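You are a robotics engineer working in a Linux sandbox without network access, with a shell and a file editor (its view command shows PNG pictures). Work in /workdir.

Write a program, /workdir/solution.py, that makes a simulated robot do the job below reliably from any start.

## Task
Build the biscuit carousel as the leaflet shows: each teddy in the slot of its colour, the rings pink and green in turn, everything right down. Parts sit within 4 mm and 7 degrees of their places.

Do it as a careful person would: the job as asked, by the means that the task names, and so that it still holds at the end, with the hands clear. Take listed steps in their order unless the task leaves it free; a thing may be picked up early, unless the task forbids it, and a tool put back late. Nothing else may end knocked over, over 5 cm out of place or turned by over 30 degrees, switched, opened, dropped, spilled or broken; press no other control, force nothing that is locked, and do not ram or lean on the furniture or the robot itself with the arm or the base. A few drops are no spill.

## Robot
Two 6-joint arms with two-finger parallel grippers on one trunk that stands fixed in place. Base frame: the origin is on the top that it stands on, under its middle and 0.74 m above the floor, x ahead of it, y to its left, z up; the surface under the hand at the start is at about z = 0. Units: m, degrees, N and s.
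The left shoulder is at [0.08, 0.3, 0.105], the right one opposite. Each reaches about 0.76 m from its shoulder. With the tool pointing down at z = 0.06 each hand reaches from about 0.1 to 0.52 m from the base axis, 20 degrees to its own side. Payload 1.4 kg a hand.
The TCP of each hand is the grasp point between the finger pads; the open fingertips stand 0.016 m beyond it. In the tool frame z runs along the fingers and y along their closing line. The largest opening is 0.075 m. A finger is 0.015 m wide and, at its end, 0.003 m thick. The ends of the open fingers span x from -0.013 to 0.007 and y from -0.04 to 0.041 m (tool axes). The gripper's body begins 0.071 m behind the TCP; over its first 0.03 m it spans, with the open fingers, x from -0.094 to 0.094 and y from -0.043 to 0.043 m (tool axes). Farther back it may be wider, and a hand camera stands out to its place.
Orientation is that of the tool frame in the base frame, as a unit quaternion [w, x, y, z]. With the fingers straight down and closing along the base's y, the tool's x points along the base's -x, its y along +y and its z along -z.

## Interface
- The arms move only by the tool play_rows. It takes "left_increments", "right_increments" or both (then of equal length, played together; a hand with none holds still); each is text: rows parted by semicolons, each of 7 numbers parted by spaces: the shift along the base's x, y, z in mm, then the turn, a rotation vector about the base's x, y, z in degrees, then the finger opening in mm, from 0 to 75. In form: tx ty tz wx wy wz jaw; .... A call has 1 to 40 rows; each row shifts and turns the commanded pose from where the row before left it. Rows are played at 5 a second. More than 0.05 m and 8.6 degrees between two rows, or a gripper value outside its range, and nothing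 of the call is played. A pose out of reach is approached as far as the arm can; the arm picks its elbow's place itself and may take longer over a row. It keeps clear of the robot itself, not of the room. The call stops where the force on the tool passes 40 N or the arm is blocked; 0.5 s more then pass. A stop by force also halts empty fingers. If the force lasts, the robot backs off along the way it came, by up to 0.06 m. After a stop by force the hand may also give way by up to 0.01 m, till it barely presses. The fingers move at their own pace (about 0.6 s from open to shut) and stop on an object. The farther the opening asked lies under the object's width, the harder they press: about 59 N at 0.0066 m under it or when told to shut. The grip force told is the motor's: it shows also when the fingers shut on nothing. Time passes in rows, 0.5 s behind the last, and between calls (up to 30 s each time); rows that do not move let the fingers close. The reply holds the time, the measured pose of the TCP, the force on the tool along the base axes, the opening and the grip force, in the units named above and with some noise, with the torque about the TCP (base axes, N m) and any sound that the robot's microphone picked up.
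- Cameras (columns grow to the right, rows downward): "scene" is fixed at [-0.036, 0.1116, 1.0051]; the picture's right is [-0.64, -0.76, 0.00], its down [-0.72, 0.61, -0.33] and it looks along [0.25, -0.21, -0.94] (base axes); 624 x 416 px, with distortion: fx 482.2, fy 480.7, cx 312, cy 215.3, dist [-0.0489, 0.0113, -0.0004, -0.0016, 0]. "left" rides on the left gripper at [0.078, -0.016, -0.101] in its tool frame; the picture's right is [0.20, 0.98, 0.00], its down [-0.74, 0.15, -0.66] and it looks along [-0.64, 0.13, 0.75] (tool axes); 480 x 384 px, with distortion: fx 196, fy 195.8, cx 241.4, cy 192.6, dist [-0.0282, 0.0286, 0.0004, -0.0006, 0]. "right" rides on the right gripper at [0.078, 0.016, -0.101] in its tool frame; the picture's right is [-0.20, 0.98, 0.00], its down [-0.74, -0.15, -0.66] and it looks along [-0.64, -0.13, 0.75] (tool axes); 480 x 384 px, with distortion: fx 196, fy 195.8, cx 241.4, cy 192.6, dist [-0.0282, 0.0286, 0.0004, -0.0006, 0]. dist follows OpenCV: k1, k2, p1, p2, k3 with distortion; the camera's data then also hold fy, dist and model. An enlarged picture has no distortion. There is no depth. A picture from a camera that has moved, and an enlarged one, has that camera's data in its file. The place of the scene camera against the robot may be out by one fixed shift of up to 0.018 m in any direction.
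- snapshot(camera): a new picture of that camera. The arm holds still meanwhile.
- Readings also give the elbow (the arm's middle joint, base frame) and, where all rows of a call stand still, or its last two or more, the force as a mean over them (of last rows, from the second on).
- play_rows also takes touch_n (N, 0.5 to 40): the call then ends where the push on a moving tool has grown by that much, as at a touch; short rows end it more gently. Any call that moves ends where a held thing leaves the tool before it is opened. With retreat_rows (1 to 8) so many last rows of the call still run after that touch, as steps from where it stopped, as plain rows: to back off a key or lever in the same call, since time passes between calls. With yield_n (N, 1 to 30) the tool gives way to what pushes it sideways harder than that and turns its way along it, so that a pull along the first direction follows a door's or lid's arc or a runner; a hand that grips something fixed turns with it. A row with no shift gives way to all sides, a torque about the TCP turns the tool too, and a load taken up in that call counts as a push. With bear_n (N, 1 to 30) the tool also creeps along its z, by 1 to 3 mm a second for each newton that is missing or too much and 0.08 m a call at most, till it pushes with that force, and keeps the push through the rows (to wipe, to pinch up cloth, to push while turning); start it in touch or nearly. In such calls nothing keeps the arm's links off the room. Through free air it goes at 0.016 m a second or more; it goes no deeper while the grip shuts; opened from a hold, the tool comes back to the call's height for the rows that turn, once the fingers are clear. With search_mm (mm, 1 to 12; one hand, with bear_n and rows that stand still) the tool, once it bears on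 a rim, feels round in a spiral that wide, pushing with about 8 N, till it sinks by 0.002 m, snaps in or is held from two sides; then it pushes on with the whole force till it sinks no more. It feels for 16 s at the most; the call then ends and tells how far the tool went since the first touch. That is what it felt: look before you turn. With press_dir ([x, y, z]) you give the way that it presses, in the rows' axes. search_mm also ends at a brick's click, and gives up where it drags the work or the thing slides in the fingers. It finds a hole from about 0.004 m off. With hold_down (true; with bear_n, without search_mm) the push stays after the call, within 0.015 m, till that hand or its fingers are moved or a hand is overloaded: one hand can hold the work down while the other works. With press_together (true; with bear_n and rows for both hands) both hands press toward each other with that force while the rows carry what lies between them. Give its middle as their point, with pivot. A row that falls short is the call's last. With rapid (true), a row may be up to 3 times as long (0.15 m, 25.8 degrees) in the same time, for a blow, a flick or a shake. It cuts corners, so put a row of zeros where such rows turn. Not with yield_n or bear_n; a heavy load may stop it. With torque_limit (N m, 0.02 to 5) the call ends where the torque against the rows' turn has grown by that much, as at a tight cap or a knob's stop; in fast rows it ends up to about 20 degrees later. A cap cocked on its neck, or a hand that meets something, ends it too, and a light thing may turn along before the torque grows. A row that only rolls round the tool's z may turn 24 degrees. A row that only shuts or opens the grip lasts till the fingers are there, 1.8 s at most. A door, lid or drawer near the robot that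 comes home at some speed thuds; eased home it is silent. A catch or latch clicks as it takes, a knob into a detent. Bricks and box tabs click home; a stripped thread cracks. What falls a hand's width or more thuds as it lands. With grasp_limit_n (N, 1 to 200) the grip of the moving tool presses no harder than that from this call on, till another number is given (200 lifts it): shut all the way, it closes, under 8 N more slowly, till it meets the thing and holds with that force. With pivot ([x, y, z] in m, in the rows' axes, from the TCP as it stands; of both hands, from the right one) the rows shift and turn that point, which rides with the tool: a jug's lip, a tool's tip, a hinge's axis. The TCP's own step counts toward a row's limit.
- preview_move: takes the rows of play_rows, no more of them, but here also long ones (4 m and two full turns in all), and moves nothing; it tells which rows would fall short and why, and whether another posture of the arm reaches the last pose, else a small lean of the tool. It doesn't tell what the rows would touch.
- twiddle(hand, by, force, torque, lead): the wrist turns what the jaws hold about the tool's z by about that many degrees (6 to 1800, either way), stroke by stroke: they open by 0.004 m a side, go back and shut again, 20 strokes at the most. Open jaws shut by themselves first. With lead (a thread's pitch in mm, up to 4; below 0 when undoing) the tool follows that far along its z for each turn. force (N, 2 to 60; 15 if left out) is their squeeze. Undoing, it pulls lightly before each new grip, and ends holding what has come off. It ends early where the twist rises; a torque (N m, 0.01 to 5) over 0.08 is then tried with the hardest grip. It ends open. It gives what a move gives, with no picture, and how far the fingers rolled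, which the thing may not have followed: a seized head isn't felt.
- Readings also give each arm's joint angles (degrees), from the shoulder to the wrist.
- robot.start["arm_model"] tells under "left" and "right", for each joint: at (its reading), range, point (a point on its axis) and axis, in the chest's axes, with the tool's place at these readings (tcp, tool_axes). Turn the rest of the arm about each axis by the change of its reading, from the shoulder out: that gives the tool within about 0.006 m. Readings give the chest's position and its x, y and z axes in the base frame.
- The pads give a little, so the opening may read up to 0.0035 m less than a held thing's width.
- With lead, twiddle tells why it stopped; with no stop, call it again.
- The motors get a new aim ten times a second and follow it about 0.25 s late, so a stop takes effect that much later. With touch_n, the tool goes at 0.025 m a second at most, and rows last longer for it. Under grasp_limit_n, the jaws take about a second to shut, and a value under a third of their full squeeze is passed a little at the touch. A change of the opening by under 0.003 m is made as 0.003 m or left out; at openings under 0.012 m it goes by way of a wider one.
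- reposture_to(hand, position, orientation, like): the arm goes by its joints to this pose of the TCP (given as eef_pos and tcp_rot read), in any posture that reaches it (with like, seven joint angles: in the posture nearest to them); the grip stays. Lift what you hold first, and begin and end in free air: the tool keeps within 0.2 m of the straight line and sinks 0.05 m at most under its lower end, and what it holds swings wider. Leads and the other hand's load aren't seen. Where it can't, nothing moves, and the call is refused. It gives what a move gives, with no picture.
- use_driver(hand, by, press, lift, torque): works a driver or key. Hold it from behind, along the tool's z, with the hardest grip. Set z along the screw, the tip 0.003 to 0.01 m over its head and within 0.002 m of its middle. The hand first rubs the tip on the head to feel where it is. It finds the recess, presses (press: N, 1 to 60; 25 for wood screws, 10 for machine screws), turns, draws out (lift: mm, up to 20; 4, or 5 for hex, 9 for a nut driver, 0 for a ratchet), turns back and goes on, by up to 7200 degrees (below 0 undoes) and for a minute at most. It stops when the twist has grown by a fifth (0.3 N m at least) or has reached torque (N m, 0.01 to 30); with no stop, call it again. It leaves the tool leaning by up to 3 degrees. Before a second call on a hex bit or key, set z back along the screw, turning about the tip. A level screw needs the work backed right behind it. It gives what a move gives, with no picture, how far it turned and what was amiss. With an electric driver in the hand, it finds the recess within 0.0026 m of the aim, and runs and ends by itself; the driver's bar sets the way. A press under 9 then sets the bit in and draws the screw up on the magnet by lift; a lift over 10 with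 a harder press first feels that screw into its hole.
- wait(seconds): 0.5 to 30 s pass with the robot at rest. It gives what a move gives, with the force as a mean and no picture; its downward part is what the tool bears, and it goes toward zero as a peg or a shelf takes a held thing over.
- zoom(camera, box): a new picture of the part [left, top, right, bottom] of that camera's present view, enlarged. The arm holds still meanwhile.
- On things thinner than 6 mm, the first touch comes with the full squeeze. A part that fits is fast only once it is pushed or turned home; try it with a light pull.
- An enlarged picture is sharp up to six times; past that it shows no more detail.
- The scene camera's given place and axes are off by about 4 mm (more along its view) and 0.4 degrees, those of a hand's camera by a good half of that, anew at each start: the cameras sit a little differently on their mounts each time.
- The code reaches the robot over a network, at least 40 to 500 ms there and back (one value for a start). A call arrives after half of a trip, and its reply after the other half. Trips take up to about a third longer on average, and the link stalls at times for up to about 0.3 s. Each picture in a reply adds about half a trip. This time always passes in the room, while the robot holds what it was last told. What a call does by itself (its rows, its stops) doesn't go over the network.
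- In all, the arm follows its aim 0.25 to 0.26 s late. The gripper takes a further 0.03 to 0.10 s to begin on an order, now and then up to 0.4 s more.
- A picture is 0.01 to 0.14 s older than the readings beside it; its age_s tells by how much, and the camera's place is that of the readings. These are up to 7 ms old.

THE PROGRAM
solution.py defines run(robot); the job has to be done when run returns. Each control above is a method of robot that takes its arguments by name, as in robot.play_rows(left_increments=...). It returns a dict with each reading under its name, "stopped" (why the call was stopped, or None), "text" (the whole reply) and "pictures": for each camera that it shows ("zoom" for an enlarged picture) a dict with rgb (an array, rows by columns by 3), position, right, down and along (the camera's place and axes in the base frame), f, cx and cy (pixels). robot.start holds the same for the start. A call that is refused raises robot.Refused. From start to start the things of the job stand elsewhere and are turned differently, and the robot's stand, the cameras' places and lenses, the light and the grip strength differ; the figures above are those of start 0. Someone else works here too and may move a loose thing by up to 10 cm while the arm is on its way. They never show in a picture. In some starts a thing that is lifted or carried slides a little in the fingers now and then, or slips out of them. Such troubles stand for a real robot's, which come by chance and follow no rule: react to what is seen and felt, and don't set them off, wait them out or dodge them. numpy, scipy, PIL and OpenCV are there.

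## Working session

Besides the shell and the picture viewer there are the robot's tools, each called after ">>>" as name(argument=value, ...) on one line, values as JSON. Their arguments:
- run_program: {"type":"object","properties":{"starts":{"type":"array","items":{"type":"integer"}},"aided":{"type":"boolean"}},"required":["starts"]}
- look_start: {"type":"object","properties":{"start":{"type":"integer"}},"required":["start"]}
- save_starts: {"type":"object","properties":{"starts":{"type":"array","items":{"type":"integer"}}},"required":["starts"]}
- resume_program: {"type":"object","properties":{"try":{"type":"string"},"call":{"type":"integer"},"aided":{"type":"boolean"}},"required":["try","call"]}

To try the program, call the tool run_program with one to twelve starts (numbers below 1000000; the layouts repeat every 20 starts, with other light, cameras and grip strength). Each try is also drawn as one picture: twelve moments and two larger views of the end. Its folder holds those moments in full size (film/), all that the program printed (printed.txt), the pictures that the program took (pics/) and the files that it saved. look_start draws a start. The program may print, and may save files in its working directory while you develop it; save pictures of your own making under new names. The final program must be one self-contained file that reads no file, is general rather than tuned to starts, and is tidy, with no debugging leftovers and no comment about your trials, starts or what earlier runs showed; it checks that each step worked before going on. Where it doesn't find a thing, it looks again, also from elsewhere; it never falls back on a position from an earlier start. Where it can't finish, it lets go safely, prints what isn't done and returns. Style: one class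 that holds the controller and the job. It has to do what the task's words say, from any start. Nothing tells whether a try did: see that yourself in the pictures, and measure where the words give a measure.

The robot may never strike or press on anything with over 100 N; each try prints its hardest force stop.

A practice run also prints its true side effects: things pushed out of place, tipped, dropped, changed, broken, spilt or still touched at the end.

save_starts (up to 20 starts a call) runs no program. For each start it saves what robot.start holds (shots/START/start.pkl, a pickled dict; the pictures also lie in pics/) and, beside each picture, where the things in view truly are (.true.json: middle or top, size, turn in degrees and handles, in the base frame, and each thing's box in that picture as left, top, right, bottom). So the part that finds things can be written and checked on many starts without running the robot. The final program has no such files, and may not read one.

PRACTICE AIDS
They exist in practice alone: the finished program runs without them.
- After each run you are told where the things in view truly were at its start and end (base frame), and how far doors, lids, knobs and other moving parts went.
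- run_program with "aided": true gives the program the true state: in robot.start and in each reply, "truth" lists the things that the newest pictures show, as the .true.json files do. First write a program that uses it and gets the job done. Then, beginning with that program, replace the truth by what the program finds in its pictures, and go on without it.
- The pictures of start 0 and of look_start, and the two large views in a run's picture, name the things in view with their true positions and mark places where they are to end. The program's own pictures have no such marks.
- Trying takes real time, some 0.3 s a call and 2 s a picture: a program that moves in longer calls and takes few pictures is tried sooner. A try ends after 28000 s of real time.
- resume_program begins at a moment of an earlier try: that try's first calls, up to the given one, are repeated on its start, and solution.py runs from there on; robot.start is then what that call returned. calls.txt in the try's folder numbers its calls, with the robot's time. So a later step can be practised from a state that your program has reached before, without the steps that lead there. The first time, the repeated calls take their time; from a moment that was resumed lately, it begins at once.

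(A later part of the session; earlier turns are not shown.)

```bash
cd /workdir; sed -n 1,420p src/e_job.py
```

```text
# ---------------------------------------------------------------- the job

TALLEST = 135
RACK_TOP = 24
LIFT, HOVER, MARGIN, SPARE = 45, 12, 14, 13
FRAIL = 6
TOLERANCE = (4, 7)
LAID_OUT = ((400, 240), (330, -240), (240, 260), (205, -250))  # ahead of the robot, and to the left of the base
TILTS, FLAT_TILTS = (0, 12, 24, 35, 45, 58), (66, 78, 90)
HARD = 24  # the cost of a plan above which a part is rather put down on the way and gripped anew


class Trouble(Exception):
    """A step did not work."""


@dataclass(eq=False)
class Seat:
    kind: str
    colour: str
    pose: np.ndarray  # in the frame of the carousel's base
    depth: float  # that the part goes down after it has met its slot, hole or dowel
    on: object = None  # the seat of the part that it is sighted by, if that is not the base
    part: Thing = None

    def __str__(self):
        return f'{self.colour} {self.kind}'

    def takes(self, part):
        return (part.kind, part.colour) == (self.kind, self.colour)


def leaflet_steps():
    """The seats of each step, in the leaflet's order."""
    heights = DECK + RING_HEIGHT * np.arange(6)
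    corners = [turn(Z, 45 + 90 * k) @ shift(HOLE_RADIUS) for k in range(4)]
    roof = Seat('roof', 'pink', shift(z=heights[5]), DOWEL_TOP - heights[5])
    on_roof = heights[5] + ROOF_PLATE
    return [
        *([Seat('ring', ('pink', 'green')[k % 2], shift(z=z), DOWEL_TOP - z)] for k, z in enumerate(heights[:5])),
        [Seat('teddy', colour, turn(Z, 90 * k) @ shift(SLOT_RADIUS, 0, DECK - TAB) @ turn(Z, 90), TAB)
         for k, colour in enumerate(SLOT_COLOURS)],
        [Seat('pole', 'red', corner @ shift(z=DECK - POLE_DEPTH), POLE_DEPTH) for corner in corners],
        [roof],
        [Seat('meringue', 'pale', corner @ shift(z=on_roof), DECK - POLE_DEPTH + POLE_LENGTH - on_roof, roof)
         for corner in corners],
        [Seat('heart', 'pink', shift(z=heights[5] + ROOF_HEIGHT - STICK_DEPTH) @ turn(Z, 90), STICK_DEPTH, roof)],
    ]


@dataclass
class Plan:
    cost: float
    arm: Arm
    part: Thing
    seat: Seat
    grip: Grip
    grasp: np.ndarray  # the tool in the part's frame
    delivery: np.ndarray  # the tool in the base's frame, with the part in its seat
    short: float  # height above the seat at which the part is let go


class CarouselBuilder:
    def __init__(self, robot):
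        self.robot = robot
        self.arms = [Arm(name, robot.start) for name in ('left', 'right')]
        self.stand = [fixture(shift(), drum(58, 0, 1000)), *(fixture(pose(arm.foot), drum(55, 0, 145)) for arm in self.arms)]
        self.steps = leaflet_steps()
        self.seats = [seat for step in self.steps for seat in step]
        self.base = None
        self.loose = []
        self.racks = []
        self.lost = []
        self.vacated = []
        self.surveyed = self.base_in_doubt = False
        self.random = np.random.default_rng(0)

    # ------------------------------------------------------------ the room

    def other(self, arm):
        return self.arms[arm is self.arms[0]]

    def painted(self, without=None):
        """The base and the known parts."""
        return [thing for thing in (self.base, *(seat.part for seat in self.seats), *self.loose)
                if thing and thing is not without]

    def things(self):
        return self.painted() + self.racks

    def move_base(self, frame):
        """Takes the base, with all that is on it, to stand where it was seen."""
        change = shift(*frame[:2, 3]) @ turn(Z, heading(frame[:3, 0])) @ inverse(self.base.pose)
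        for thing in [self.base, *(seat.part for seat in self.seats if seat.part)]:
            thing.pose = change @ thing.pose

    def robot_bodies(self):
        return [body for arm in self.arms for body in arm.bodies(arm.tool, arm.width)]

    def obstacles(self, arm, without=None, others=None, floor=0):
        """Everything that an arm must keep clear of; the leaflet stands behind the work."""
        behind = max([400] + [thing.foot[0] + (120 if thing is self.base else 38)
                              for thing in [*self.racks, self.base] if thing])
        other = self.other(arm)
        return Obstacles([
            *(thing for thing in self.things() if thing is not without and thing is not arm.load),
            *(other.bodies(other.tool, WIDEST) if others is None else others),
            fixture(shift(), slab(2000, 2000, -200, floor if self.surveyed else TALLEST)),
            fixture(shift(behind) @ turn(Y, 12) @ shift(200), slab(200, 2000, -100, 1000)),
            *self.stand, fixture(pose(other.foot), drum(105, 0, 300))])

    # ------------------------------------------------------------ moving

    def play(self, arm, path, in_touch=False):
        """Plays a row for each set of joint readings, leading every joint by its dead band."""
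        if min(map(room_to_turn, path)) < min(room_to_turn(arm.joints), 0) - 1:
            raise Trouble(f'the {arm.name} arm cannot reach where it should go')
        lead, last, rows = arm.solve(arm.command) - arm.joints, arm.joints, []
        driven = abs(path[-1] - arm.joints) > np.radians(0.3)
        for joints in path:
            moving, way, band = abs(joints - last) > np.radians(0.04), np.sign(joints - last), arm.dead_band(joints)
            lead = np.where(moving, way * np.clip(way * lead, band, 2 * band), lead)
            last = np.where(moving, joints, last)
            command = arm.tool_at(last + lead)
            step = np.r_[command[:3, 3] - arm.command[:3, 3], np.degrees(to_twist(command @ inverse(arm.command))[3:])]
            cuts = int(max(length(step[:3]) / 48, length(step[3:]) / 8.3)) + 1
            rows += [(*step / cuts, arm.opening)] * cuts
            arm.command = command
        for done in range(0, len(rows), 40):
            self.send(arm, rows[done:done + 40])
        if not in_touch:
            miss = arm.joints - path[-1]
            arm.command = arm.tool_at(last + lead + 0.25 * driven * np.clip(miss, -0.012, 0.012))
            if (apart(arm.reading, arm.tool_at(path[-1])) > (14, 3)).any():
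                arm.command = arm.reading
                raise Trouble(f'the {arm.name} arm did not get where it was sent')

    def send(self, arm, rows):
        text = ';'.join(' '.join(f'{value:.3f}' for value in row) for row in rows)
        reply = self.robot.play_rows(**{arm.name + '_increments': text}, grasp_limit_n=arm.grasp_limit)
        for each in self.arms:
            each.update(reply)
        if reply['stopped'] or 'out of reach' in reply['text']:
            arm.command = arm.reading
            raise Trouble(f'the {arm.name} arm stopped: {reply["stopped"] or "out of reach"}')

    def set_fingers(self, arm, opening, grasp_limit=NO_LIMIT):
        arm.opening, arm.grasp_limit = opening, grasp_limit
        self.send(arm, [(0, 0, 0, 0, 0, 0, opening)])

    def glide(self, arm, goal, speed=8, in_touch=False):
        """Moves the tool along a straight line, by about `speed` millimetres a row."""
        start = arm.tool
        step = to_twist(inverse(start) @ goal)
        count = int(max(length(step[:3]), length(step[3:]) * 200) / speed) + 2
        path = np.array([arm.joints_for(start @ from_twist(step * share)) for share in eased(count)])
        swing = path[:, 0] - arm.joints[0] - arm.slack
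        path[:, 0] += np.where(abs(swing) > np.radians(0.04), np.sign(swing) * BACKLASH, -arm.slack)
        self.play(arm, path, in_touch)

    def route(self, arm, goal):
        """Joint readings at the corners of a clear way to a tool pose, or None."""
        obstacles = self.obstacles(arm, floor=15)
        load = arm.load_points()

        def room(joints):
            tool = arm.true_tool(joints)
            return min(arm.clearance(tool, arm.width, obstacles, load), MARGIN + 0.4 * arm.room_from_itself(tool),
                       MARGIN + 4 * room_to_turn(joints))

        def is_clear(a, b):
            """Near the two ends, a leg may be as tight as they are."""
            count = int(rows_between(arm, nodes[a], nodes[b]) * 2.5) + 1
            early, late = (min(rooms[end] - 1.5, MARGIN) for end in (a, b))
            return all(room(nodes[a] + (nodes[b] - nodes[a]) * k / count) > min(MARGIN, early + 2 * k, late + 2 * (count - k))
                       for k in self.random.permutation(np.arange(1, count)))

        def offer(stations):
            for joints in stations:
                if room_to_turn(joints) > 1 and room(joints) > min(MARGIN, min(rooms[:2]) + 5):
                    nodes.append(joints)
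                    rooms.append(room(joints))

        nodes = [arm.joints, arm.joints_for(goal)]
        rooms, known = [room(joints) for joints in nodes], {}
        for tool, joints in zip((arm.tool, goal), nodes[:2]):
            offer(arm.joints_for(pose(back * arm.inward(tool) + up * Z) @ tool)
                  for up, back in ((25, 0), (55, 0), (100, 0), (40, 40), (100, 50), (150, 120)))
            offer([arm.joints_for(self.tucked(arm, np.degrees(joints[0])))])
        for _ in range(4):
            tools = np.array([arm.tool_at(joints)[:3, 3] for joints in nodes])
            costs = 40 + length(tools - tools[:, None]) + 60 * length(np.array(nodes) - np.array(nodes)[:, None])
            while way := cheapest_way(costs, [leg for leg, clear in known.items() if not clear]):
                for leg in zip(way, way[1:]):
                    if leg not in known:
                        known[leg] = known[leg[::-1]] = is_clear(*leg)
                    if not known[leg]:
                        break
                else:
                    return [nodes[k] for k in way[1:]]
            ends = np.array(nodes)[self.random.integers(len(nodes), size=(2, 30))]
            offer(ends[0] + (ends[1] - ends[0]) * self.random.random((30, 1)) + self.random.normal(0, 0.2, (30, 6)))
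        return None

    def try_travel(self, arm, goal):
        """Takes the tool to a pose if there is a clear way; the other arm makes room if it has to."""
        other = self.other(arm)
        taken = arm.clearance(goal, arm.width, Obstacles(other.bodies(other.tool, WIDEST))) < MARGIN
        corners = None if taken else self.route(arm, goal)
        if corners is None and not other.load and self.park(other):
            corners = self.route(arm, goal)
        if corners:
            self.follow(arm, corners)
        return bool(corners)

    def travel(self, arm, goal):
        if not self.try_travel(arm, goal):
            raise Trouble(f'there is no clear way for the {arm.name} arm')

    def follow(self, arm, corners):
        path = []
        for start, end in zip([arm.joints, *corners], corners):
            path += [start + (end - start) * share for share in eased(int(rows_between(arm, start, end)) + 2)]
        self.play(arm, path)

    @staticmethod
    def tucked(arm, azimuth):
        return pose(arm.foot) @ turn(Z, azimuth) @ shift(210, 0, 250) @ pointing(0, 35)

    def park(self, arm):
        corners = self.route(arm, self.tucked(arm, np.sign(arm.foot[1]) * 30))
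        if corners:
            self.follow(arm, corners)
        return bool(corners)

    # ------------------------------------------------------------ looking

    def look(self, arm, centre, radius):
        """An enlarged picture of a ball of space, by one hand's camera."""
        camera = arm.camera_at(arm.tool)
        corners = camera.project(centre + radius * np.r_[np.eye(3), -np.eye(3)] @ camera.pose[:3, :3].T)
        half = camera.size / 2 * np.clip((np.ptp(corners, axis=0) / camera.size).max(), 1 / 6, 0.6)
        middle = np.clip((corners.min(0) + corners.max(0)) / 2, half, camera.size - half)
        reply = self.robot.zoom(camera=arm.name, box=[round(value) for value in (*middle - half, *middle + half)])
        picture = reply['pictures']['zoom']
        arm.read(picture_pose(picture) @ inverse(arm.mount))
        return View(picture, arm.camera_at(arm.tool).pose, self.robot_bodies())

    @staticmethod
    def viewpoints(arm, target, distances, elevations, rolls=(0,), sides=(0,)):
        """Tool poses within reach from which the hand's camera has a target past the fingers, or that far to a side."""
        for side, azimuth, distance, elevation, roll in product(sides, range(-120, 121, 15), distances, elevations, rolls):
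            sight = pointing(azimuth, 90 - elevation)
            tool = (pose(target - distance * sight[:3, 2]) @ sight @ turn(Z, roll) @ turn(X, side) @ turn(Y, 12)
                    @ pose(-arm.mount[:3, 3]))
            if room_to_turn(arm.joints_for(tool)) > 3 and arm.room_from_itself(tool) > 5:
                yield tool

    def go_and_look(self, target, radius, arms=None):
        """Looks at a place from a clear viewpoint that is picked with some chance in it."""
        options = [(length(apply(tool, arm.mount[:3, 3]) - target) + 150 * length(arm.joints_for(tool)[4:])
                    + 0.3 * length(arm.foot - target) + 80 * self.random.random(), arm, tool) for arm in arms or self.arms
                   for tool in self.viewpoints(arm, target, (300, 370, 450, 550), (35, 50, 65))]
        for _, arm, tool in sorted(options, key=first):
            if arm.clearance(tool, arm.width, self.obstacles(arm, others=[])) > 25 and self.try_travel(arm, tool):
                return arm, self.look(arm, target, radius)
        raise Trouble('no viewpoint within reach')

    def find_base(self, arm, view, centre, radius):
        """The base as a sharp picture shows it to an arm that may be far off in its reckoning, or None."""
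        def settle(start):
            base.pose = start
            freedom = Freedom(base, pose(base.foot + DECK * Z), spread(20, 20, 20, 5, 5, 5))
            mounted = [Thing(seat.kind, seat.colour, start @ seat.pose) for seat in self.seats if seat.part]
            result = fit([view], [base], [freedom], mounted, (8, 5, 3, 2, 1.2, 0.8))
            return result.share(base), view, base.pose, freedom.frame, result.information

        base = Thing('base', 'white', np.eye(4))
        for _ in range(2):
            found = [(0,)]
            for height in (0, -25, 25):
                found += map(settle, view.search(base, shift(z=height), centre, radius, 1))
                share, *sighting = max(found, key=first)
                if share > 0.65:
                    return sighting
            if share < 0.3:
                break
            centre, radius = apply(sighting[1], DECK * Z), 50
            view = self.look(arm, centre, 95)
        return None

    def calibrate(self):
        """Finds the base, and each arm's errors from how the base looks in different postures."""
        sightings = []
        for attempt in range(6):
            centre = np.array([330, (-80, -300, 140)[attempt % 3], 0])
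            with suppress(Trouble):
                if self.sight_base(*self.go_and_look(centre, 260), centre, 300, sightings):
                    break
        else:
            raise Trouble('the base is not to be found')
        for arm in self.arms:
            self.park(self.other(arm))
            obstacles = self.obstacles(arm)
            tools = [tool for tool in self.viewpoints(arm, self.base.foot + DECK * Z, (270, 340, 420, 500),
                                                      (30, 45, 60, 75), (-70, 0, 70))
                     if arm.clearance(tool, arm.width, obstacles) > 35]
            postures = np.array([arm.joints_for(tool) for tool in tools])
            novelty = -length(postures[:, 4:])
            for attempt in range(14):
                seen = [joints for each, joints, *_ in sightings if each is arm]
                if len(seen) >= 9:
                    break
                pick = np.argmax(novelty)
                novelty = np.minimum(novelty if attempt else np.inf, length(postures - postures[pick]))
                with suppress(Trouble):
                    self.travel(arm, tools[pick])
                    view = self.look(arm, self.base.foot + DECK * Z, 100 if len(seen) > 2 else 130)
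                    self.sight_base(arm, view, self.base.foot, 130, sightings)

    def sight_base(self, arm, view, centre, radius, sightings):
        """Adds a sighting of the base to the calibration, if a picture shows it."""
        sighting = self.find_base(arm, view, centre, radius)
        if sighting is None:
            return False
        view, seen, frame, information = sighting
        doubt = np.linalg.inv(information) + np.diag(spread(0.7, 0.7, 0.7, 0.13, 0.13, 0.13) ** 2)
        sightings.append((arm, arm.joints, arm.slack, inverse(view.pose) @ seen, inverse(frame) @ seen,
                          np.linalg.cholesky(np.linalg.inv(doubt)).T))
        misfits = self.solve_errors(sightings, seen)
        if misfits.max() > 8:
            del sightings[misfits.argmax()]
            self.solve_errors(sightings, self.base.pose)
        return True

    def solve_errors(self, sightings, guess):
        """Solves for the arms' errors and the base's place, and tells how ill each sighting fits them. If they fit
        much better with the base moved before one of them, it is taken to have been."""
        def unpacked(values):
            return ([shift(x, y) @ turn(Z, yaw) for x, y, yaw in (values[:3], values[:3] + values[3:6])],
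                    dict(zip(self.arms, USUAL_ERRORS + values[6:].reshape(2, -1) * ERROR_SPREAD)))

        def residuals(values, moved_at):
            bases, errors = unpacked(values)
            misfits = [values[3:6] / 50, values[6:],
                       *((arm.true_tool(arm.home, 0, errors[arm]) - arm.tool_at(arm.home))[:3, 3] / 2.5 for arm in self.arms)]
            for k, (arm, joints, slack, in_camera, in_frame, weight) in enumerate(sightings):
                camera = arm.true_tool(joints, slack, errors[arm]) @ arm.mount @ from_twist(errors[arm][10:16])
                off = in_frame @ inverse(camera @ in_camera) @ bases[k < moved_at] @ inverse(in_frame)
                misfits.append(weight @ to_twist(off))
            return np.concatenate(misfits)

        def misfit_left(moved_at):
            slopes, later = solution.jac.copy(), 6 * (len(sightings) - moved_at)
            slopes[:-later, 3:6] += slopes[:-later, :3]
            return length(solution.fun - slopes @ np.linalg.lstsq(slopes, solution.fun, rcond=None)[0])

        start = np.r_[guess[:2, 3], heading(guess[:3, 0]), np.zeros(3),
                      *((arm.errors - USUAL_ERRORS) / ERROR_SPREAD for arm in self.arms)]
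        solution = least_squares(residuals, start, method='lm', max_nfev=200, args=(0,))
        moved_at = min(range(len(sightings)), key=misfit_left)
        if misfit_left(moved_at) ** 2 < misfit_left(0) ** 2 - 30:
            solution = least_squares(residuals, start, method='lm', max_nfev=200, args=(moved_at,))
        (base, _), errors = unpacked(solution.x)
        self.base = Thing('base', 'white', base)
        for arm in self.arms:
            arm.errors = errors[arm]
        return length(solution.fun[-6 * len(sightings):].reshape(-1, 6))

    # ------------------------------------------------------------ finding the parts

    @staticmethod
    def rack_under(thing):
        """The piece of rack that a part stands in, if it does."""
        halves = {'teddy': (39, 35), 'pole': (24, 35), 'heart': (24, 35)}.get(thing.kind)
        return [fixture(shift(*thing.foot[:2]), slab(*halves, 0, RACK_TOP))] if halves and not thing.astray else []

    def settle_part(self, thing, view, others, aside=()):
        """Fits a part that rests about where it is thought to be, and tells how like it the picture is."""
        kind, aside = KINDS[thing.kind], [copy(each) for each in aside]

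        def settle(pivot, leeway, reaches):
            doubts = [Freedom(each, pose(thing.centre), spread(1.2, 1.2, 1.2, 0.3, 0.3, 0.3)) for each in aside]
            return fit([view, *aside], [thing], [Freedom(thing, pose(pivot), leeway), *doubts],
                       others + self.rack_under(thing), reaches)

        rise, lean, yaw = kind.leeway
        if thing.astray:
            result = settle(thing.centre, spread(10, 10, 5, 8, 8, max(yaw, 8)), (8, 5, 2.5, 1.2, 0.8))
        else:
            thing.pose = shift(z=kind.rest_height - thing.foot[2]) @ thing.pose
            result = settle(thing.foot, spread(10, 10, rise, lean, lean, yaw), (5, 2.5, 1.2, 0.8))
        if thing.kind == 'ring' and not thing.astray and angle(thing.pose[:3, 2], Z) < 7:
            thing.pose = pose(thing.foot)
            result = settle(thing.foot, spread(5, 5, 3, 0.3, 0.3, 0.01), (2, 1))
        return (result.share(thing) + np.mean([each.support(thing, others) for each in (view, *aside)])) / 2

    @staticmethod
    def candidates(view, model, centre, radius, count, known=()):
        """Parts that a picture may show around a centre, at the height and the tilt of a model."""
        rest = pose(model.centre * (-1, -1, 0)) @ model.pose
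        return [replace(model, pose=start) for start in view.search(copy(model), rest, centre, radius, count, known)]

    def fallen(self, view, kind, colour, centre, radius):
        """Parts of one sort that a picture may show astray on the table, or on or against the base or the rack."""
        supports = Obstacles([self.base, *self.racks])
        for tilt, height in product(KINDS[kind].falls, (2, 14, 26)):
            model = Thing(kind, colour, turn(X, tilt), astray=True)
            model.pose = shift(z=height) @ model.on_top
            for thing in self.candidates(view, model, centre, radius, 2, self.painted(self.base)):
                gap = supports.distances(np.array([[*thing.centre[:2], 20]]))[0]
                if gap > -3 if height < 5 else gap < 60 - 2 * height:
                    yield thing

    def missing(self):
        """How many parts of each sort are still needed and not known, the large ones first."""
        needed = Counter((seat.kind, seat.colour) for seat in self.seats if not seat.part)
        needed -= Counter((part.kind, part.colour) for part in self.loose)
        return sorted(needed.items(), key=lambda item: list(KINDS).index(item[0][0]))
```

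```bash
cd /workdir; sed -n 420,700p src/e_job.py
```

```text
    def take_stock(self, arm, view, centre, radius):
        """Adds the missing parts that a picture shows and a closer picture bears out."""
        for (kind, colour), count in self.missing():
            laid_out = Thing(kind, colour, shift(z=KINDS[kind].rest_height))
            things = self.candidates(view, laid_out, centre, radius, 4 * count + 3, self.painted())
            things += self.fallen(view, kind, colour, centre, radius) if self.lost else []
            found = [(self.settle_part(thing, view, self.painted()) - 0.05 * thing.astray, thing) for thing in things]
            for likeness, thing in sorted(found, key=first, reverse=True)[:2 * count + 1]:
                known, middle = self.painted(self.base if thing.astray else None) + self.stand, thing.centre[None]
                if (count and likeness > KINDS[kind].likeness[0] - 0.1
                        and Obstacles(known).distances(middle)[0] > (6 if thing.astray else 18)
                        and view.first_hits(view.project(middle), known)[0][0] < 0
                        and self.settle_part(thing, self.look(arm, thing.centre, thing.shape.radius + 15), self.painted())
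                        > KINDS[kind].likeness[0]):
                    self.loose.append(thing)
                    self.racks += self.rack_under(thing)
                    count -= 1

    def survey(self, seat):
        """Looks where parts were lost, where they are laid out, and then where least has been seen near the work:
        at first for all parts, later until a seat's part is known."""
        centres = self.lost * 3 + [np.array([x, self.base.foot[1] + y, 0]) for x, y in LAID_OUT]
        spots = np.array(list(product(range(60, 500, 40), range(-660, 661, 40), [0])), float)
        unseen = np.ones(len(spots))
        for k in range(len(centres) + 20):
            eager = k < 3 * len(self.lost) + 14 * (not self.surveyed)
            if not self.missing() or not eager and any(map(seat.takes, self.loose)):
                break
            worth = unseen * np.exp(-abs(Obstacles(self.painted()).distances(spots)) / 150)
            centre = centres[k] if k < len(centres) else spots[(np.exp(-cdist(spots, spots) / 50) @ worth).argmax()]
            unseen[length(spots - centre) < 60] *= 0.4
            with suppress(Trouble):
                arm, view = self.go_and_look(centre + 30 * Z, 170)
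                self.take_stock(arm, view, centre, 200)
                pixels = view.project(spots)
                in_sight = view.shows(pixels, 25) & (view.first_hits(pixels, view.robot + self.stand)[0] < 0)
                unseen[in_sight & (length(spots - centre) < 180)] *= 0.1
        self.surveyed, self.lost = True, self.lost[-2:] if self.missing() else []

    def find_base_again(self):
        for _ in range(6):
            sighting = self.find_base(*self.go_and_look(self.base.centre, 190), self.base.foot, 130)
            if sighting:
                self.base_in_doubt = False
                return self.move_base(sighting[1])
        raise Trouble('the base is not to be found')

    def lose(self, part):
        self.loose.remove(part)
        self.lost.append(part.centre * (1, 1, 0))

    def locate(self, part, view, aside=()):
        """Fits a loose part anew to a close picture, and for its distance to pictures from aside."""
        others = self.painted(without=part)
        tries = [copy(part), *self.candidates(view, part, part.centre, 24, 4)]
        likeness, best = max(((self.settle_part(thing, view, others, aside), thing) for thing in tries), key=first)
        if likeness < KINDS[part.kind].likeness[1] or length(best.centre - part.centre) > 30:
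            self.lose(part)
            raise Trouble(f'the {part} is not where it was')
        part.pose = screwed([view], best, best.pose, others + self.rack_under(best)) if part.kind == 'pole' else best.pose

    # ------------------------------------------------------------ planning

    @staticmethod
    def awkwardness(arm, tool, width, rise, obstacles):
        """How tight a tool pose and the way straight up from it are for the arm; infinite if they can't be had."""
        tools, opening = [shift(z=height) @ tool for height in np.linspace(0, rise, int(rise / 25) + 2)], round(width + SPARE)
        joints = arm.joints_for(tool)
        turning = min(room_to_turn(joints), room_to_turn(arm.joints_for(tools[-1])))
        if turning < 4 or apply(tool, arm.mount[:3, 3])[2] < 32 or apply(tool, gripper_points(opening))[:, 2].min() < 1.5:
            return np.inf
        cramped = -min(arm.room_from_itself(tool), arm.room_from_itself(tools[-1]), 0)
        room = min(arm.clearance(each, opening, obstacles) for each in tools)
        strain = abs(joints[4:]) @ (1, 0.6) + (length(tool[:3, 3] - arm.foot) / 420) ** 3
        tightness = 30 / (np.clip(room, 1.5, 25) + 1) + 8 * max(1.5 - room, 0)
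        failures = sum((apart(tool, failed) < (130, 12)).all() for failed in arm.failed_at)
        return tightness + 30 / (turning + 2) + strain + cramped + 4 * failures if room > -3 and cramped < 25 else np.inf

    @staticmethod
    def grasps(kind, tilts):
        """Grips, each with the tool poses in a part's frame that it allows."""
        for grip, tilt in product(kind.grips, tilts):
            tips = 7 * np.cos(np.radians(tilt)) + 6 * np.sin(np.radians(tilt))
            for bearing in grip.bearings:
                yield grip, shift(z=max(grip.height, grip.floor + tips + 2.5)) @ pointing(bearing, tilt) @ inverse(PAD)

    @staticmethod
    def approach_height(part, grasp):
        """How far above its grasp the fingers are well clear of a part."""
        return max(LIFT, part.heights.max() - (part.pose @ grasp)[2, 3] + 35)

    def pickup(self, arm, part, grip, grasp, obstacles):
        """The cost of taking a part by a grasp, and that grasp: lifted if the fingertips would reach under the part."""
        tool, points = part.pose @ grasp, gripper_points(round(grip.width + SPARE))
        lift = max(part.heights.min() + 1.6 - apply(tool, points[points[:, 2] > 10])[:, 2].min(), 0) * part.astray
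        grasp = inverse(part.pose) @ shift(z=lift) @ tool
        cost = self.awkwardness(arm, part.on_top @ grasp, grip.width, self.approach_height(part, grasp), obstacles)
        return cost + 25 * abs(tool[2, 1]) * (lift > 0), grasp

    def delivery(self, arm, seat, grasp, width, obstacles):
        """The easiest way to seat a part that is held by a grasp: its cost, the tool's pose and the fall that is left."""
        tools = [seat.pose @ spun @ grasp for spun in KINDS[seat.kind].turns]
        return min(((self.awkwardness(arm, shift(z=short) @ self.base.pose @ tool, width, seat.depth + HOVER - short, obstacles)
                     + short / 2, tool, short) for tool in tools for short in ((0, 8, 16, 24) if seat.depth > 50 else (0,))),
                   key=first)

    def plans(self, seat):
        """Each arm's easiest way to bring a fitting part to a seat, the better one first."""
        kind, best = KINDS[seat.kind], []
        parts = list(filter(seat.takes, self.loose))
        tilts = TILTS + FLAT_TILTS * any(part.astray for part in parts)
        for arm in [arm for arm in self.arms if arm.load] or self.arms:
            around, plans = {part: self.obstacles(arm, part, [], -100) for part in [None, *parts]}, []
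            if arm.load:
                cost, *delivery = self.delivery(arm, seat, inverse(arm.load_pose), arm.width, around[None])
                plans.append(Plan(cost, arm, arm.load, seat, arm.grip, inverse(arm.load_pose), *delivery))
            for grip, grasp in [] if arm.load else self.grasps(kind, tilts):
                placing, *delivery = self.delivery(arm, seat, grasp, grip.width, around[None])
                placing += grip.penalty + abs(angle(grasp[:3, 2], -Z) - 20) / 30
                for part, spun in product(parts, kind.turns if placing < np.inf else []):
                    picking, taken = self.pickup(arm, part, grip, spun @ grasp, around[part])
                    plans.append(Plan(picking + placing, arm, part, seat, grip, taken, *delivery))
            best += sorted(plans, key=lambda plan: plan.cost)[:1]
        return sorted((plan for plan in best if plan.cost < np.inf), key=lambda plan: plan.cost)

    def anchor(self, seat):
        """What a seat is sighted by, and that thing's place on the base."""
        thing = seat.on.part if seat.on else self.base
        return thing, inverse(self.base.pose) @ thing.pose

    def watching_posts(self, plan):
        """The poses from which the free hand best sees the part go in, across the carrying hand's own sight."""
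        arm, watcher = plan.arm, self.other(plan.arm)
        seated = self.base.pose @ plan.delivery
        hovering = shift(z=plan.seat.depth + HOVER) @ seated
        held, anchor = Thing(plan.part.kind, plan.part.colour, hovering @ inverse(plan.grasp)), self.anchor(plan.seat)[0]
        bodies = arm.bodies(hovering, plan.grip.width)
        obstacles = self.obstacles(watcher, others=[
            body for tool in (hovering, seated, shift(z=LIFT) @ plan.part.pose @ plan.grasp) for body in arm.bodies(tool, WIDEST)])
        target = (held.centre + anchor.centre) / 2
        sights = [(tool, target - apply(tool, watcher.mount[:3, 3])) for tool in (
            watcher.tool, *self.viewpoints(watcher, target, (290, 370, 460, 560), (22, 35, 50), sides=(0, -25, 25)))]
        hopes = [((0.4 + abs(unit(sight) @ hovering[:3, 1])) / (900 + length(sight)) * (1 if k else 1.25), tool)
                 for k, (tool, sight) in enumerate(sights)]
        posts = [(0, None)] * 3
        for worth, tool in sorted(hopes, key=first, reverse=True):
            if worth > posts[-1][0] and watcher.clearance(tool, WIDEST, obstacles) > 20:
                camera = watcher.camera_at(tool)
                scene = [held, *self.things(), *bodies, *watcher.bodies(tool, WIDEST)]
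                for thing in (held, anchor):
                    worth *= len(camera.edges(thing, scene, 60)[0]) / max(len(camera.edges(thing, (), 60)[0]), 35)
                posts = sorted([*posts, (worth, tool)], key=first, reverse=True)[:3]
        return [tool for _, tool in posts if tool is not None]

    def take_post(self, watcher, posts):
        for post in posts:
            if length(post[:3, 3] - watcher.tool[:3, 3]) < 10 or self.try_travel(watcher, post):
                return post
        return None

    # ------------------------------------------------------------ handling

    def home_in(self, arm, goal, point, tolerance, speed=8):
        """Glides to a pose, and again while a point of the tool is further beside its place than the tolerance."""
        for _ in range(4):
            self.glide(arm, goal, speed)
            miss = apply(arm.tool, point) - apply(goal, point)
            if length(miss * (1, 1, 0.25)) < tolerance:
                break

    def ready_fingers(self, arm, opening):
        """Sets empty fingers to an opening, away from anything that they could touch meanwhile."""
        if abs(arm.width - opening) > 2:
            obstacles = self.obstacles(arm, others=[], floor=-100)
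            room = min(arm.clearance(arm.tool, each, obstacles) for each in np.linspace(arm.width, opening, 4))
            if room < 12 and not self.park(arm):
                raise Trouble(f'the {arm.name} hand cannot get clear')
            self.set_fingers(arm, opening)

    def grip(self, arm, grip):
        """Shuts the fingers gently. They move by 3 mm at the least, which would crush the frailest parts, so those
        are felt for in rounds that gain 1 mm each. A round's last step asks for less than the fingers will make of
        it, or they would press on after the touch."""
        if grip.squeeze > FRAIL:
            return self.set_fingers(arm, 0, grip.squeeze)
        self.set_fingers(arm, grip.width + 1.9)
        for step in (6, -4, -2.3) * 8:
            if step > 0 and (arm.squeeze > grip.squeeze or arm.width < grip.width - 4):
                break
            with suppress(Trouble):  # the robot may take the short release for a loss
                self.set_fingers(arm, arm.width + step)

    @staticmethod
    def check_hold(arm):
        if not arm.holds:
            raise Trouble(f'the {arm.load} is not in the fingers')

    def go_beside(self, arm, part, above):
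        """Goes near a pose above a part, but turned round the part to see it from another side."""
        obstacles, pivot = self.obstacles(arm, others=[]), pose(part.centre)
        tools = [(self.awkwardness(arm, tool, arm.width, 0, obstacles) - abs(yaw) / 8 + rise / 20, tool)
                 for yaw, rise in product((-40, -30, -20, 20, 30, 40), (0, 25, 50))
                 for tool in [shift(z=rise) @ pivot @ turn(Z, yaw) @ inverse(pivot) @ above]
                 if arm.clearance(tool, arm.width, obstacles) > MARGIN]
        cost, tool = min([(np.inf, None), *tools], key=first)
        return cost < 20 and self.try_travel(arm, tool)

    def pick(self, plan):
        arm, part, period = plan.arm, plan.part, KINDS[plan.part.kind].period
        planned, hold, rise = part.pose, apply(plan.grasp, PAD[:3, 3]), self.approach_height(part, plan.grasp)

        def measure(aside):
            view = self.look(arm, (part.centre + apply(part.pose, hold)) / 2, min(part.shape.radius + 22, 85))
            self.locate(part, view, aside)
            return view

        def grasp(height):
            return shift(z=height) @ aligned(part.pose, planned, period) @ plan.grasp

        self.ready_fingers(arm, plan.grip.width + SPARE)
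        aside = [measure([])] if self.go_beside(arm, part, grasp(rise)) else []
        self.travel(arm, grasp(rise))
        measure(aside)
        self.glide(arm, grasp(rise - 8))
        self.glide(arm, grasp(HOVER))
        measure(aside)
        self.home_in(arm, grasp(0), PAD[:3, 3], 1.5, speed=5)
        self.grip(arm, plan.grip)
        arm.taken_from = aligned(part.pose, planned, period)
        arm.load, arm.grip, arm.load_pose = part, plan.grip, inverse(arm.tool) @ arm.taken_from
        arm.load_pose[1, 3] -= apply(arm.load_pose, hold)[1]
        self.check_hold(arm)
        clear = apply(self.base.pose @ plan.seat.pose, (plan.seat.depth + HOVER) * Z) - part.foot
        self.glide(arm, shift(z=max(LIFT, clear[2] * (length(clear[:2]) < 15))) @ arm.tool)
        self.check_hold(arm)

    def let_go(self, arm, rise):
        """Opens the fingers and takes them up, and a little toward the arm where its reach ends."""
        self.set_fingers(arm, arm.grip.width + SPARE)
        arm.load = None
        goals = [pose(rise * Z + back * arm.inward(arm.tool)) @ arm.tool for back in (0, 5, 10, 15)]
        with suppress(Trouble):
            self.glide(arm, max(goals, key=lambda goal: min(room_to_turn(arm.joints_for(goal)), 5)))

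    def put_back(self, arm):
        goal = arm.taken_from @ inverse(arm.load_pose)
        self.travel(arm, shift(z=LIFT) @ goal)
        self.home_in(arm, shift(z=RACK_TOP - 3) @ goal, arm.load_pose[:3, 3], 1, 4)
        self.lower(arm, goal, (12, 6, 0))
        self.let_go(arm, LIFT)

    def sight(self, seat, part, arm):
        """Measures a part and what it goes on from both hands; gives the base's frame and the part's share of edges."""
        anchor, place = self.anchor(seat)
        corners = np.concatenate([apply(thing.pose, thing.shape.triangles[thing.shape.paints > 0, 0]) for thing in (part, anchor)])
        centre = (corners.min(0) + corners.max(0)) / 2
        views = [self.look(each, centre, length(corners - centre).max()) for each in (arm, self.other(arm))]
        seen = Thing(anchor.kind, anchor.colour, anchor.pose)
        others = [thing for thing in self.things() if thing is not anchor and thing is not part]
        wobble, pad, guess = KINDS[part.kind].wobble, arm.tool @ PAD, part.pose
        # A hand's own camera is a poor judge of how far off its load is.
        leeway = 3 if len(views[1].edges(part, [seen, *others, *views[1].robot], 60)[0]) > 10 else 0.3

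        def settle(start, reaches):
            part.pose = start
            freedoms = [Freedom(part, pad @ turn(Y, -38), spread(3, 1, leeway, wobble * 0.7, wobble, wobble * 0.7))
                        if part is arm.load else Freedom(part, pose(part.centre), spread(4, 4, 4, wobble, wobble, wobble)),
                        Freedom(seen, pose(seen.centre), spread(4, 4, 3, 1, 1, 1.5)),
                        Freedom(views[1], pose(centre), spread(3, 3, 3, 0.5, 0.5, 0.5))]
            result = fit(views, [part, seen], freedoms, others, reaches)
            return result.share(part), result.share(seen), part.pose, seen.pose

        best = settle(part.pose, (7, 4, 2.5, 1.2, 0.8))
        if part is arm.load:
            start = slid(views, part, pad, 8 * wobble, [seen, *others])
            if (apart(start @ pose(part.shape.centre), part.pose @ pose(part.shape.centre)) > (2.5, 4)).any():
                best = max(best, settle(start, (2.5, 1.2, 0.8)), key=lambda item: item[0] + 0.03 * (item is best))
        share, anchor_share, part.pose, seen.pose = best
        if part.kind == 'pole':
            part.pose = screwed(views, part, guess, [seen, *others], part is arm.load)
```

```bash
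cd /workdir; sed -n 700,930p src/e_job.py; cat full_dev.py; cat build.sh
```

```text
            part.pose = screwed(views, part, guess, [seen, *others], part is arm.load)
        if anchor_share < 0.4:
            self.base_in_doubt = True
            raise Trouble(f'the {anchor.kind} is not where it was')
        frame = seen.pose @ inverse(place)
        if length(frame[:2, 3] - self.base.foot[:2]) > 5 or angle(frame[:3, 0], self.base.pose[:3, 0]) > 5:
            self.move_base(frame)
        return frame, share

    def aim(self, plan):
        """The tool pose that puts the held part in its seat, as the cameras see both now."""
        arm, part = plan.arm, plan.part
        self.check_hold(arm)
        frame, share = self.sight(plan.seat, part, arm)
        if share < 0.25:
            raise Trouble(f'the {part} is not to be seen in the fingers')
        arm.load_pose = inverse(arm.tool) @ part.pose
        like = frame @ plan.delivery @ arm.load_pose
        return aligned(frame @ plan.seat.pose, like, KINDS[part.kind].period) @ inverse(arm.load_pose)

    def lower(self, arm, goal, heights):
        """Lowers the load by stages. Where it rubs, the soft arm swerves, so the next stage leans against that."""
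        foot, lean = arm.load_pose[:3, 3], np.zeros(2)
        for height in heights:
            self.glide(arm, shift(*lean, height) @ goal, 4, in_touch=True)
            miss = apply(arm.tool, foot) - apply(shift(z=height) @ goal, foot)
            if miss[2] > 7:
                break
            lean = lean - 0.8 * miss[:2] if miss[2] > 2 else lean / 2

    def insert(self, plan, nudge):
        """Lowers the held part into its seat, and tells whether it is seen to be down."""
        arm, depth = plan.arm, plan.seat.depth
        goal = self.aim(plan)
        if (apart(goal, self.base.pose @ plan.delivery) > (14, 10)).any():
            raise Trouble(f'the {plan.part} lies otherwise in the fingers than planned')
        self.glide(arm, shift(z=depth + 7) @ goal, 4)
        goal = shift(*nudge + 0.4 * arm.inward(goal)[:2]) @ self.aim(plan)
        self.home_in(arm, shift(z=depth + 4) @ goal, arm.load_pose[:3, 3], 1, 3)
        self.lower(arm, goal, [*np.arange(depth - 3, max(plan.short + 1, depth - 20), -4.5), plan.short - 1.5])
        goal = self.aim(plan)
        off = plan.part.foot - apply(goal, arm.load_pose[:3, 3])
        return off[2] < plan.short + min(0.35 * depth, 5) and length(off[:2]) < 6

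    def place(self, plan):
        """Puts the held part in and lets go. One that slips out on the way down may have gone in all the same."""
        arm, part, seat = plan.arm, plan.part, plan.seat
        hovering = seat.pose[2, 3] + seat.depth + HOVER
        try:
            for attempt in range(4):
                if self.insert(plan, self.random.normal(0, min(attempt, 1.5), 2)):
                    break
                self.glide(arm, shift(z=hovering - part.foot[2]) @ arm.tool, in_touch=True)
            else:
                raise Trouble(f'the {part} does not go in')
        except Trouble:
            if arm.holds:
                raise
        part.astray = True
        self.let_go(arm, hovering + 15 - part.foot[2])

    def inspect(self, seat, part, arm):
        """Takes a part that was let go as seated if the hands see it so, from where they are or from elsewhere."""
        period, middle = KINDS[part.kind].period, pose(part.shape.centre)
        for attempt in range(3):
            if attempt:
                self.go_and_look(part.centre, 100, [(arm, self.other(arm))[attempt - 1]])
            seated = part.pose = aligned(self.base.pose @ seat.pose, part.pose, period)
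            frame, share = self.sight(seat, part, arm)
            off = apart(aligned(frame @ seat.pose, part.pose, period) @ middle, part.pose @ middle)
            if share > 0.4 and (off < TOLERANCE).all():
                self.loose.remove(part)
                seat.part, part.pose = part, aligned(self.base.pose @ seat.pose, seated, period)
                return
        if share < 0.4:
            self.lose(part)
        raise Trouble(f'the {part} does not sit in its seat')

    def ordered(self, step):
        """A step's seats, those far from the robot first."""
        return sorted(step, key=lambda seat: -apply(self.base.pose, seat.pose[:3, 3])[0])

    def carry(self, plans):
        """Carries out the best plan that the free hand can watch, and returns it."""
        plan, posts = next(((plan, posts) for plan in plans if (posts := self.watching_posts(plan))), (plans[0], []))
        arm, watcher = plan.arm, self.other(plan.arm)
        self.ready_fingers(watcher, WIDEST)
        post = self.take_post(watcher, posts)
        try:
            if not arm.load:
                self.pick(plan)
            self.travel(arm, shift(z=plan.seat.depth + HOVER) @ self.base.pose @ plan.delivery)
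            self.take_post(watcher, posts if post is None else [post, *posts])
            self.place(plan)
        except Trouble:
            arm.failed_at.append(self.base.pose @ plan.delivery if arm.load else plan.part.pose @ plan.grasp)
            raise
        return plan

    def relay(self, seat, cost):
        """Puts a part down where it is handier, if that costs less: a teddy in another slot, a ring where an earlier
        one lay, a fallen part on its own spot but turned round. Tells whether it did."""
        def easier(stages):
            return sorted((plan for stage in stages for plan in self.plans(stage) if plan.cost < cost - 5),
                          key=lambda plan: plan.cost)

        def is_free(spot, room):
            parts = Obstacles([part for part in self.painted(self.base) if part.kind != 'ring' or seat.kind == 'ring'])
            return parts.distances(spot[None, :3, 3])[0] > room

        slots = [replace(slot, colour=seat.colour) for slot in self.seats
                 if slot.kind == seat.kind == 'teddy' and slot is not seat and is_free(self.base.pose @ slot.pose, 20)]
        if plans := easier(slots):
            return bool(self.carry(plans))
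        spots = [spot for spot in self.vacated if seat.kind == 'ring' and is_free(spot, 30)]
        spots += [pose(part.centre + 8 * Z) @ turn(Z, yaw) @ pose(-part.centre) @ part.pose for yaw in (-100, 100)
                  for part in filter(seat.takes, self.loose) if part.pose[2, 2] < 0.5]
        for plan in easier(Seat(seat.kind, seat.colour, inverse(self.base.pose) @ spot, RACK_TOP) for spot in spots):
            if not plan.arm.load:
                self.pick(plan)
            plan.arm.taken_from = self.base.pose @ plan.delivery @ inverse(plan.grasp)
            self.put_back(plan.arm)
            return True
        return False

    def fill(self, seat):
        plans = self.plans(seat)
        for _ in range(2):
            cost = plans[0].cost if plans else np.inf
            if cost > HARD and self.relay(seat, cost):
                plans = self.plans(seat)
        if not plans:
            self.empty_hands()
            for part in list(filter(seat.takes, self.loose)):
                self.lose(part)
            raise Trouble(f'no arm can bring a {seat} to its seat')
        plan = self.carry(plans)
        self.inspect(seat, plan.part, plan.arm)
        if seat.kind == 'ring' and plan.arm.taken_from[2, 2] > 0.999 and plan.arm.taken_from[2, 3] < 14:
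            self.vacated.append(plan.arm.taken_from)

    def complete(self, seat):
        for arm in self.arms:
            arm.failed_at.clear()
        for _ in range(6):
            try:
                if self.base_in_doubt:
                    self.find_base_again()
                if not seat.part:
                    self.survey(seat)
                    self.fill(seat)
                return
            except Trouble as trouble:
                print(f'Trying again: {trouble}.')
                self.recover()
        raise Trouble(f'the {seat} could not be placed')

    def empty_hands(self):
        for arm in self.arms:
            if arm.load:
                self.put_back(arm)

    def recover(self):
        """Takes both hands straight up into free air, and the empty ones out of the way."""
        for arm in self.arms:
            if arm.load and not arm.holds:
                self.lose(arm.load)
                arm.load = None
            with suppress(Trouble):
                if not arm.load:
                    self.set_fingers(arm, min(arm.width + 6, WIDEST))
                self.lift_clear(arm)
        for arm in self.arms:
            with suppress(Trouble):
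                if not arm.load:
                    self.park(arm)

    def lift_clear(self, arm):
        for _ in range(7):
            higher = shift(z=20) @ arm.tool
            if (arm.clearance(arm.tool, arm.width, self.obstacles(arm, others=[], floor=60), arm.load_points()) > 8
                    or room_to_turn(arm.joints_for(higher)) < 1):
                break
            self.glide(arm, higher, in_touch=True)

    def rise(self):
        for arm in self.arms:
            self.glide(arm, pose(arm.tool[:3, 3] + (-5, 0, 50)) @ pointing(0, 15), speed=15)
            self.follow(arm, [arm.joints_for(self.tucked(arm, 0))])

    def build(self):
        try:
            self.rise()
            self.calibrate()
            for step in self.steps:
                for seat in self.ordered(step):
                    self.complete(seat)
        except (Trouble, self.robot.Refused) as trouble:
            print(f'Stopping: {trouble}.')
            with suppress(Trouble, self.robot.Refused):
                self.empty_hands()
        for arm in self.arms:
            with suppress(Trouble, self.robot.Refused):
                self.park(arm)
        undone = [str(seat) for seat in self.seats if not seat.part]
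        print(f'Not in place: {", ".join(undone)}.' if undone else 'The carousel is built.')


def eased(count):
    """Shares of a way for so many rows, slow at both ends."""
    return (1 - np.cos(np.arange(1, count + 1) * np.pi / count)) / 2


def cheapest_way(costs, blocked):
    """The nodes from node 0 to node 1 that cost least without the blocked legs; empty if there is no way."""
    for leg in blocked:
        costs[leg] = 0
    previous, way = dijkstra(costs, indices=1, return_predecessors=True)[1], [0]
    while way[-1] > 1 or len(way) == 1:
        way.append(previous[way[-1]])
    return way if way[-1] == 1 else []


def rows_between(arm, start, end):
    step = to_twist(inverse(arm.tool_at(start)) @ arm.tool_at(end))
    return max(length(step[:3]) / 25, np.degrees(max(length(step[3:]), abs(end - start).max())) / 4.5)


def run(robot):
    CarouselBuilder(robot).build()
import sys; sys.path.insert(0,'/workdir')
from harness import *
def run(robot): main(robot,lambda d:d.build())
#!/bin/sh
cd /workdir && cat src/[a-z]_*.py > carousel.py
```

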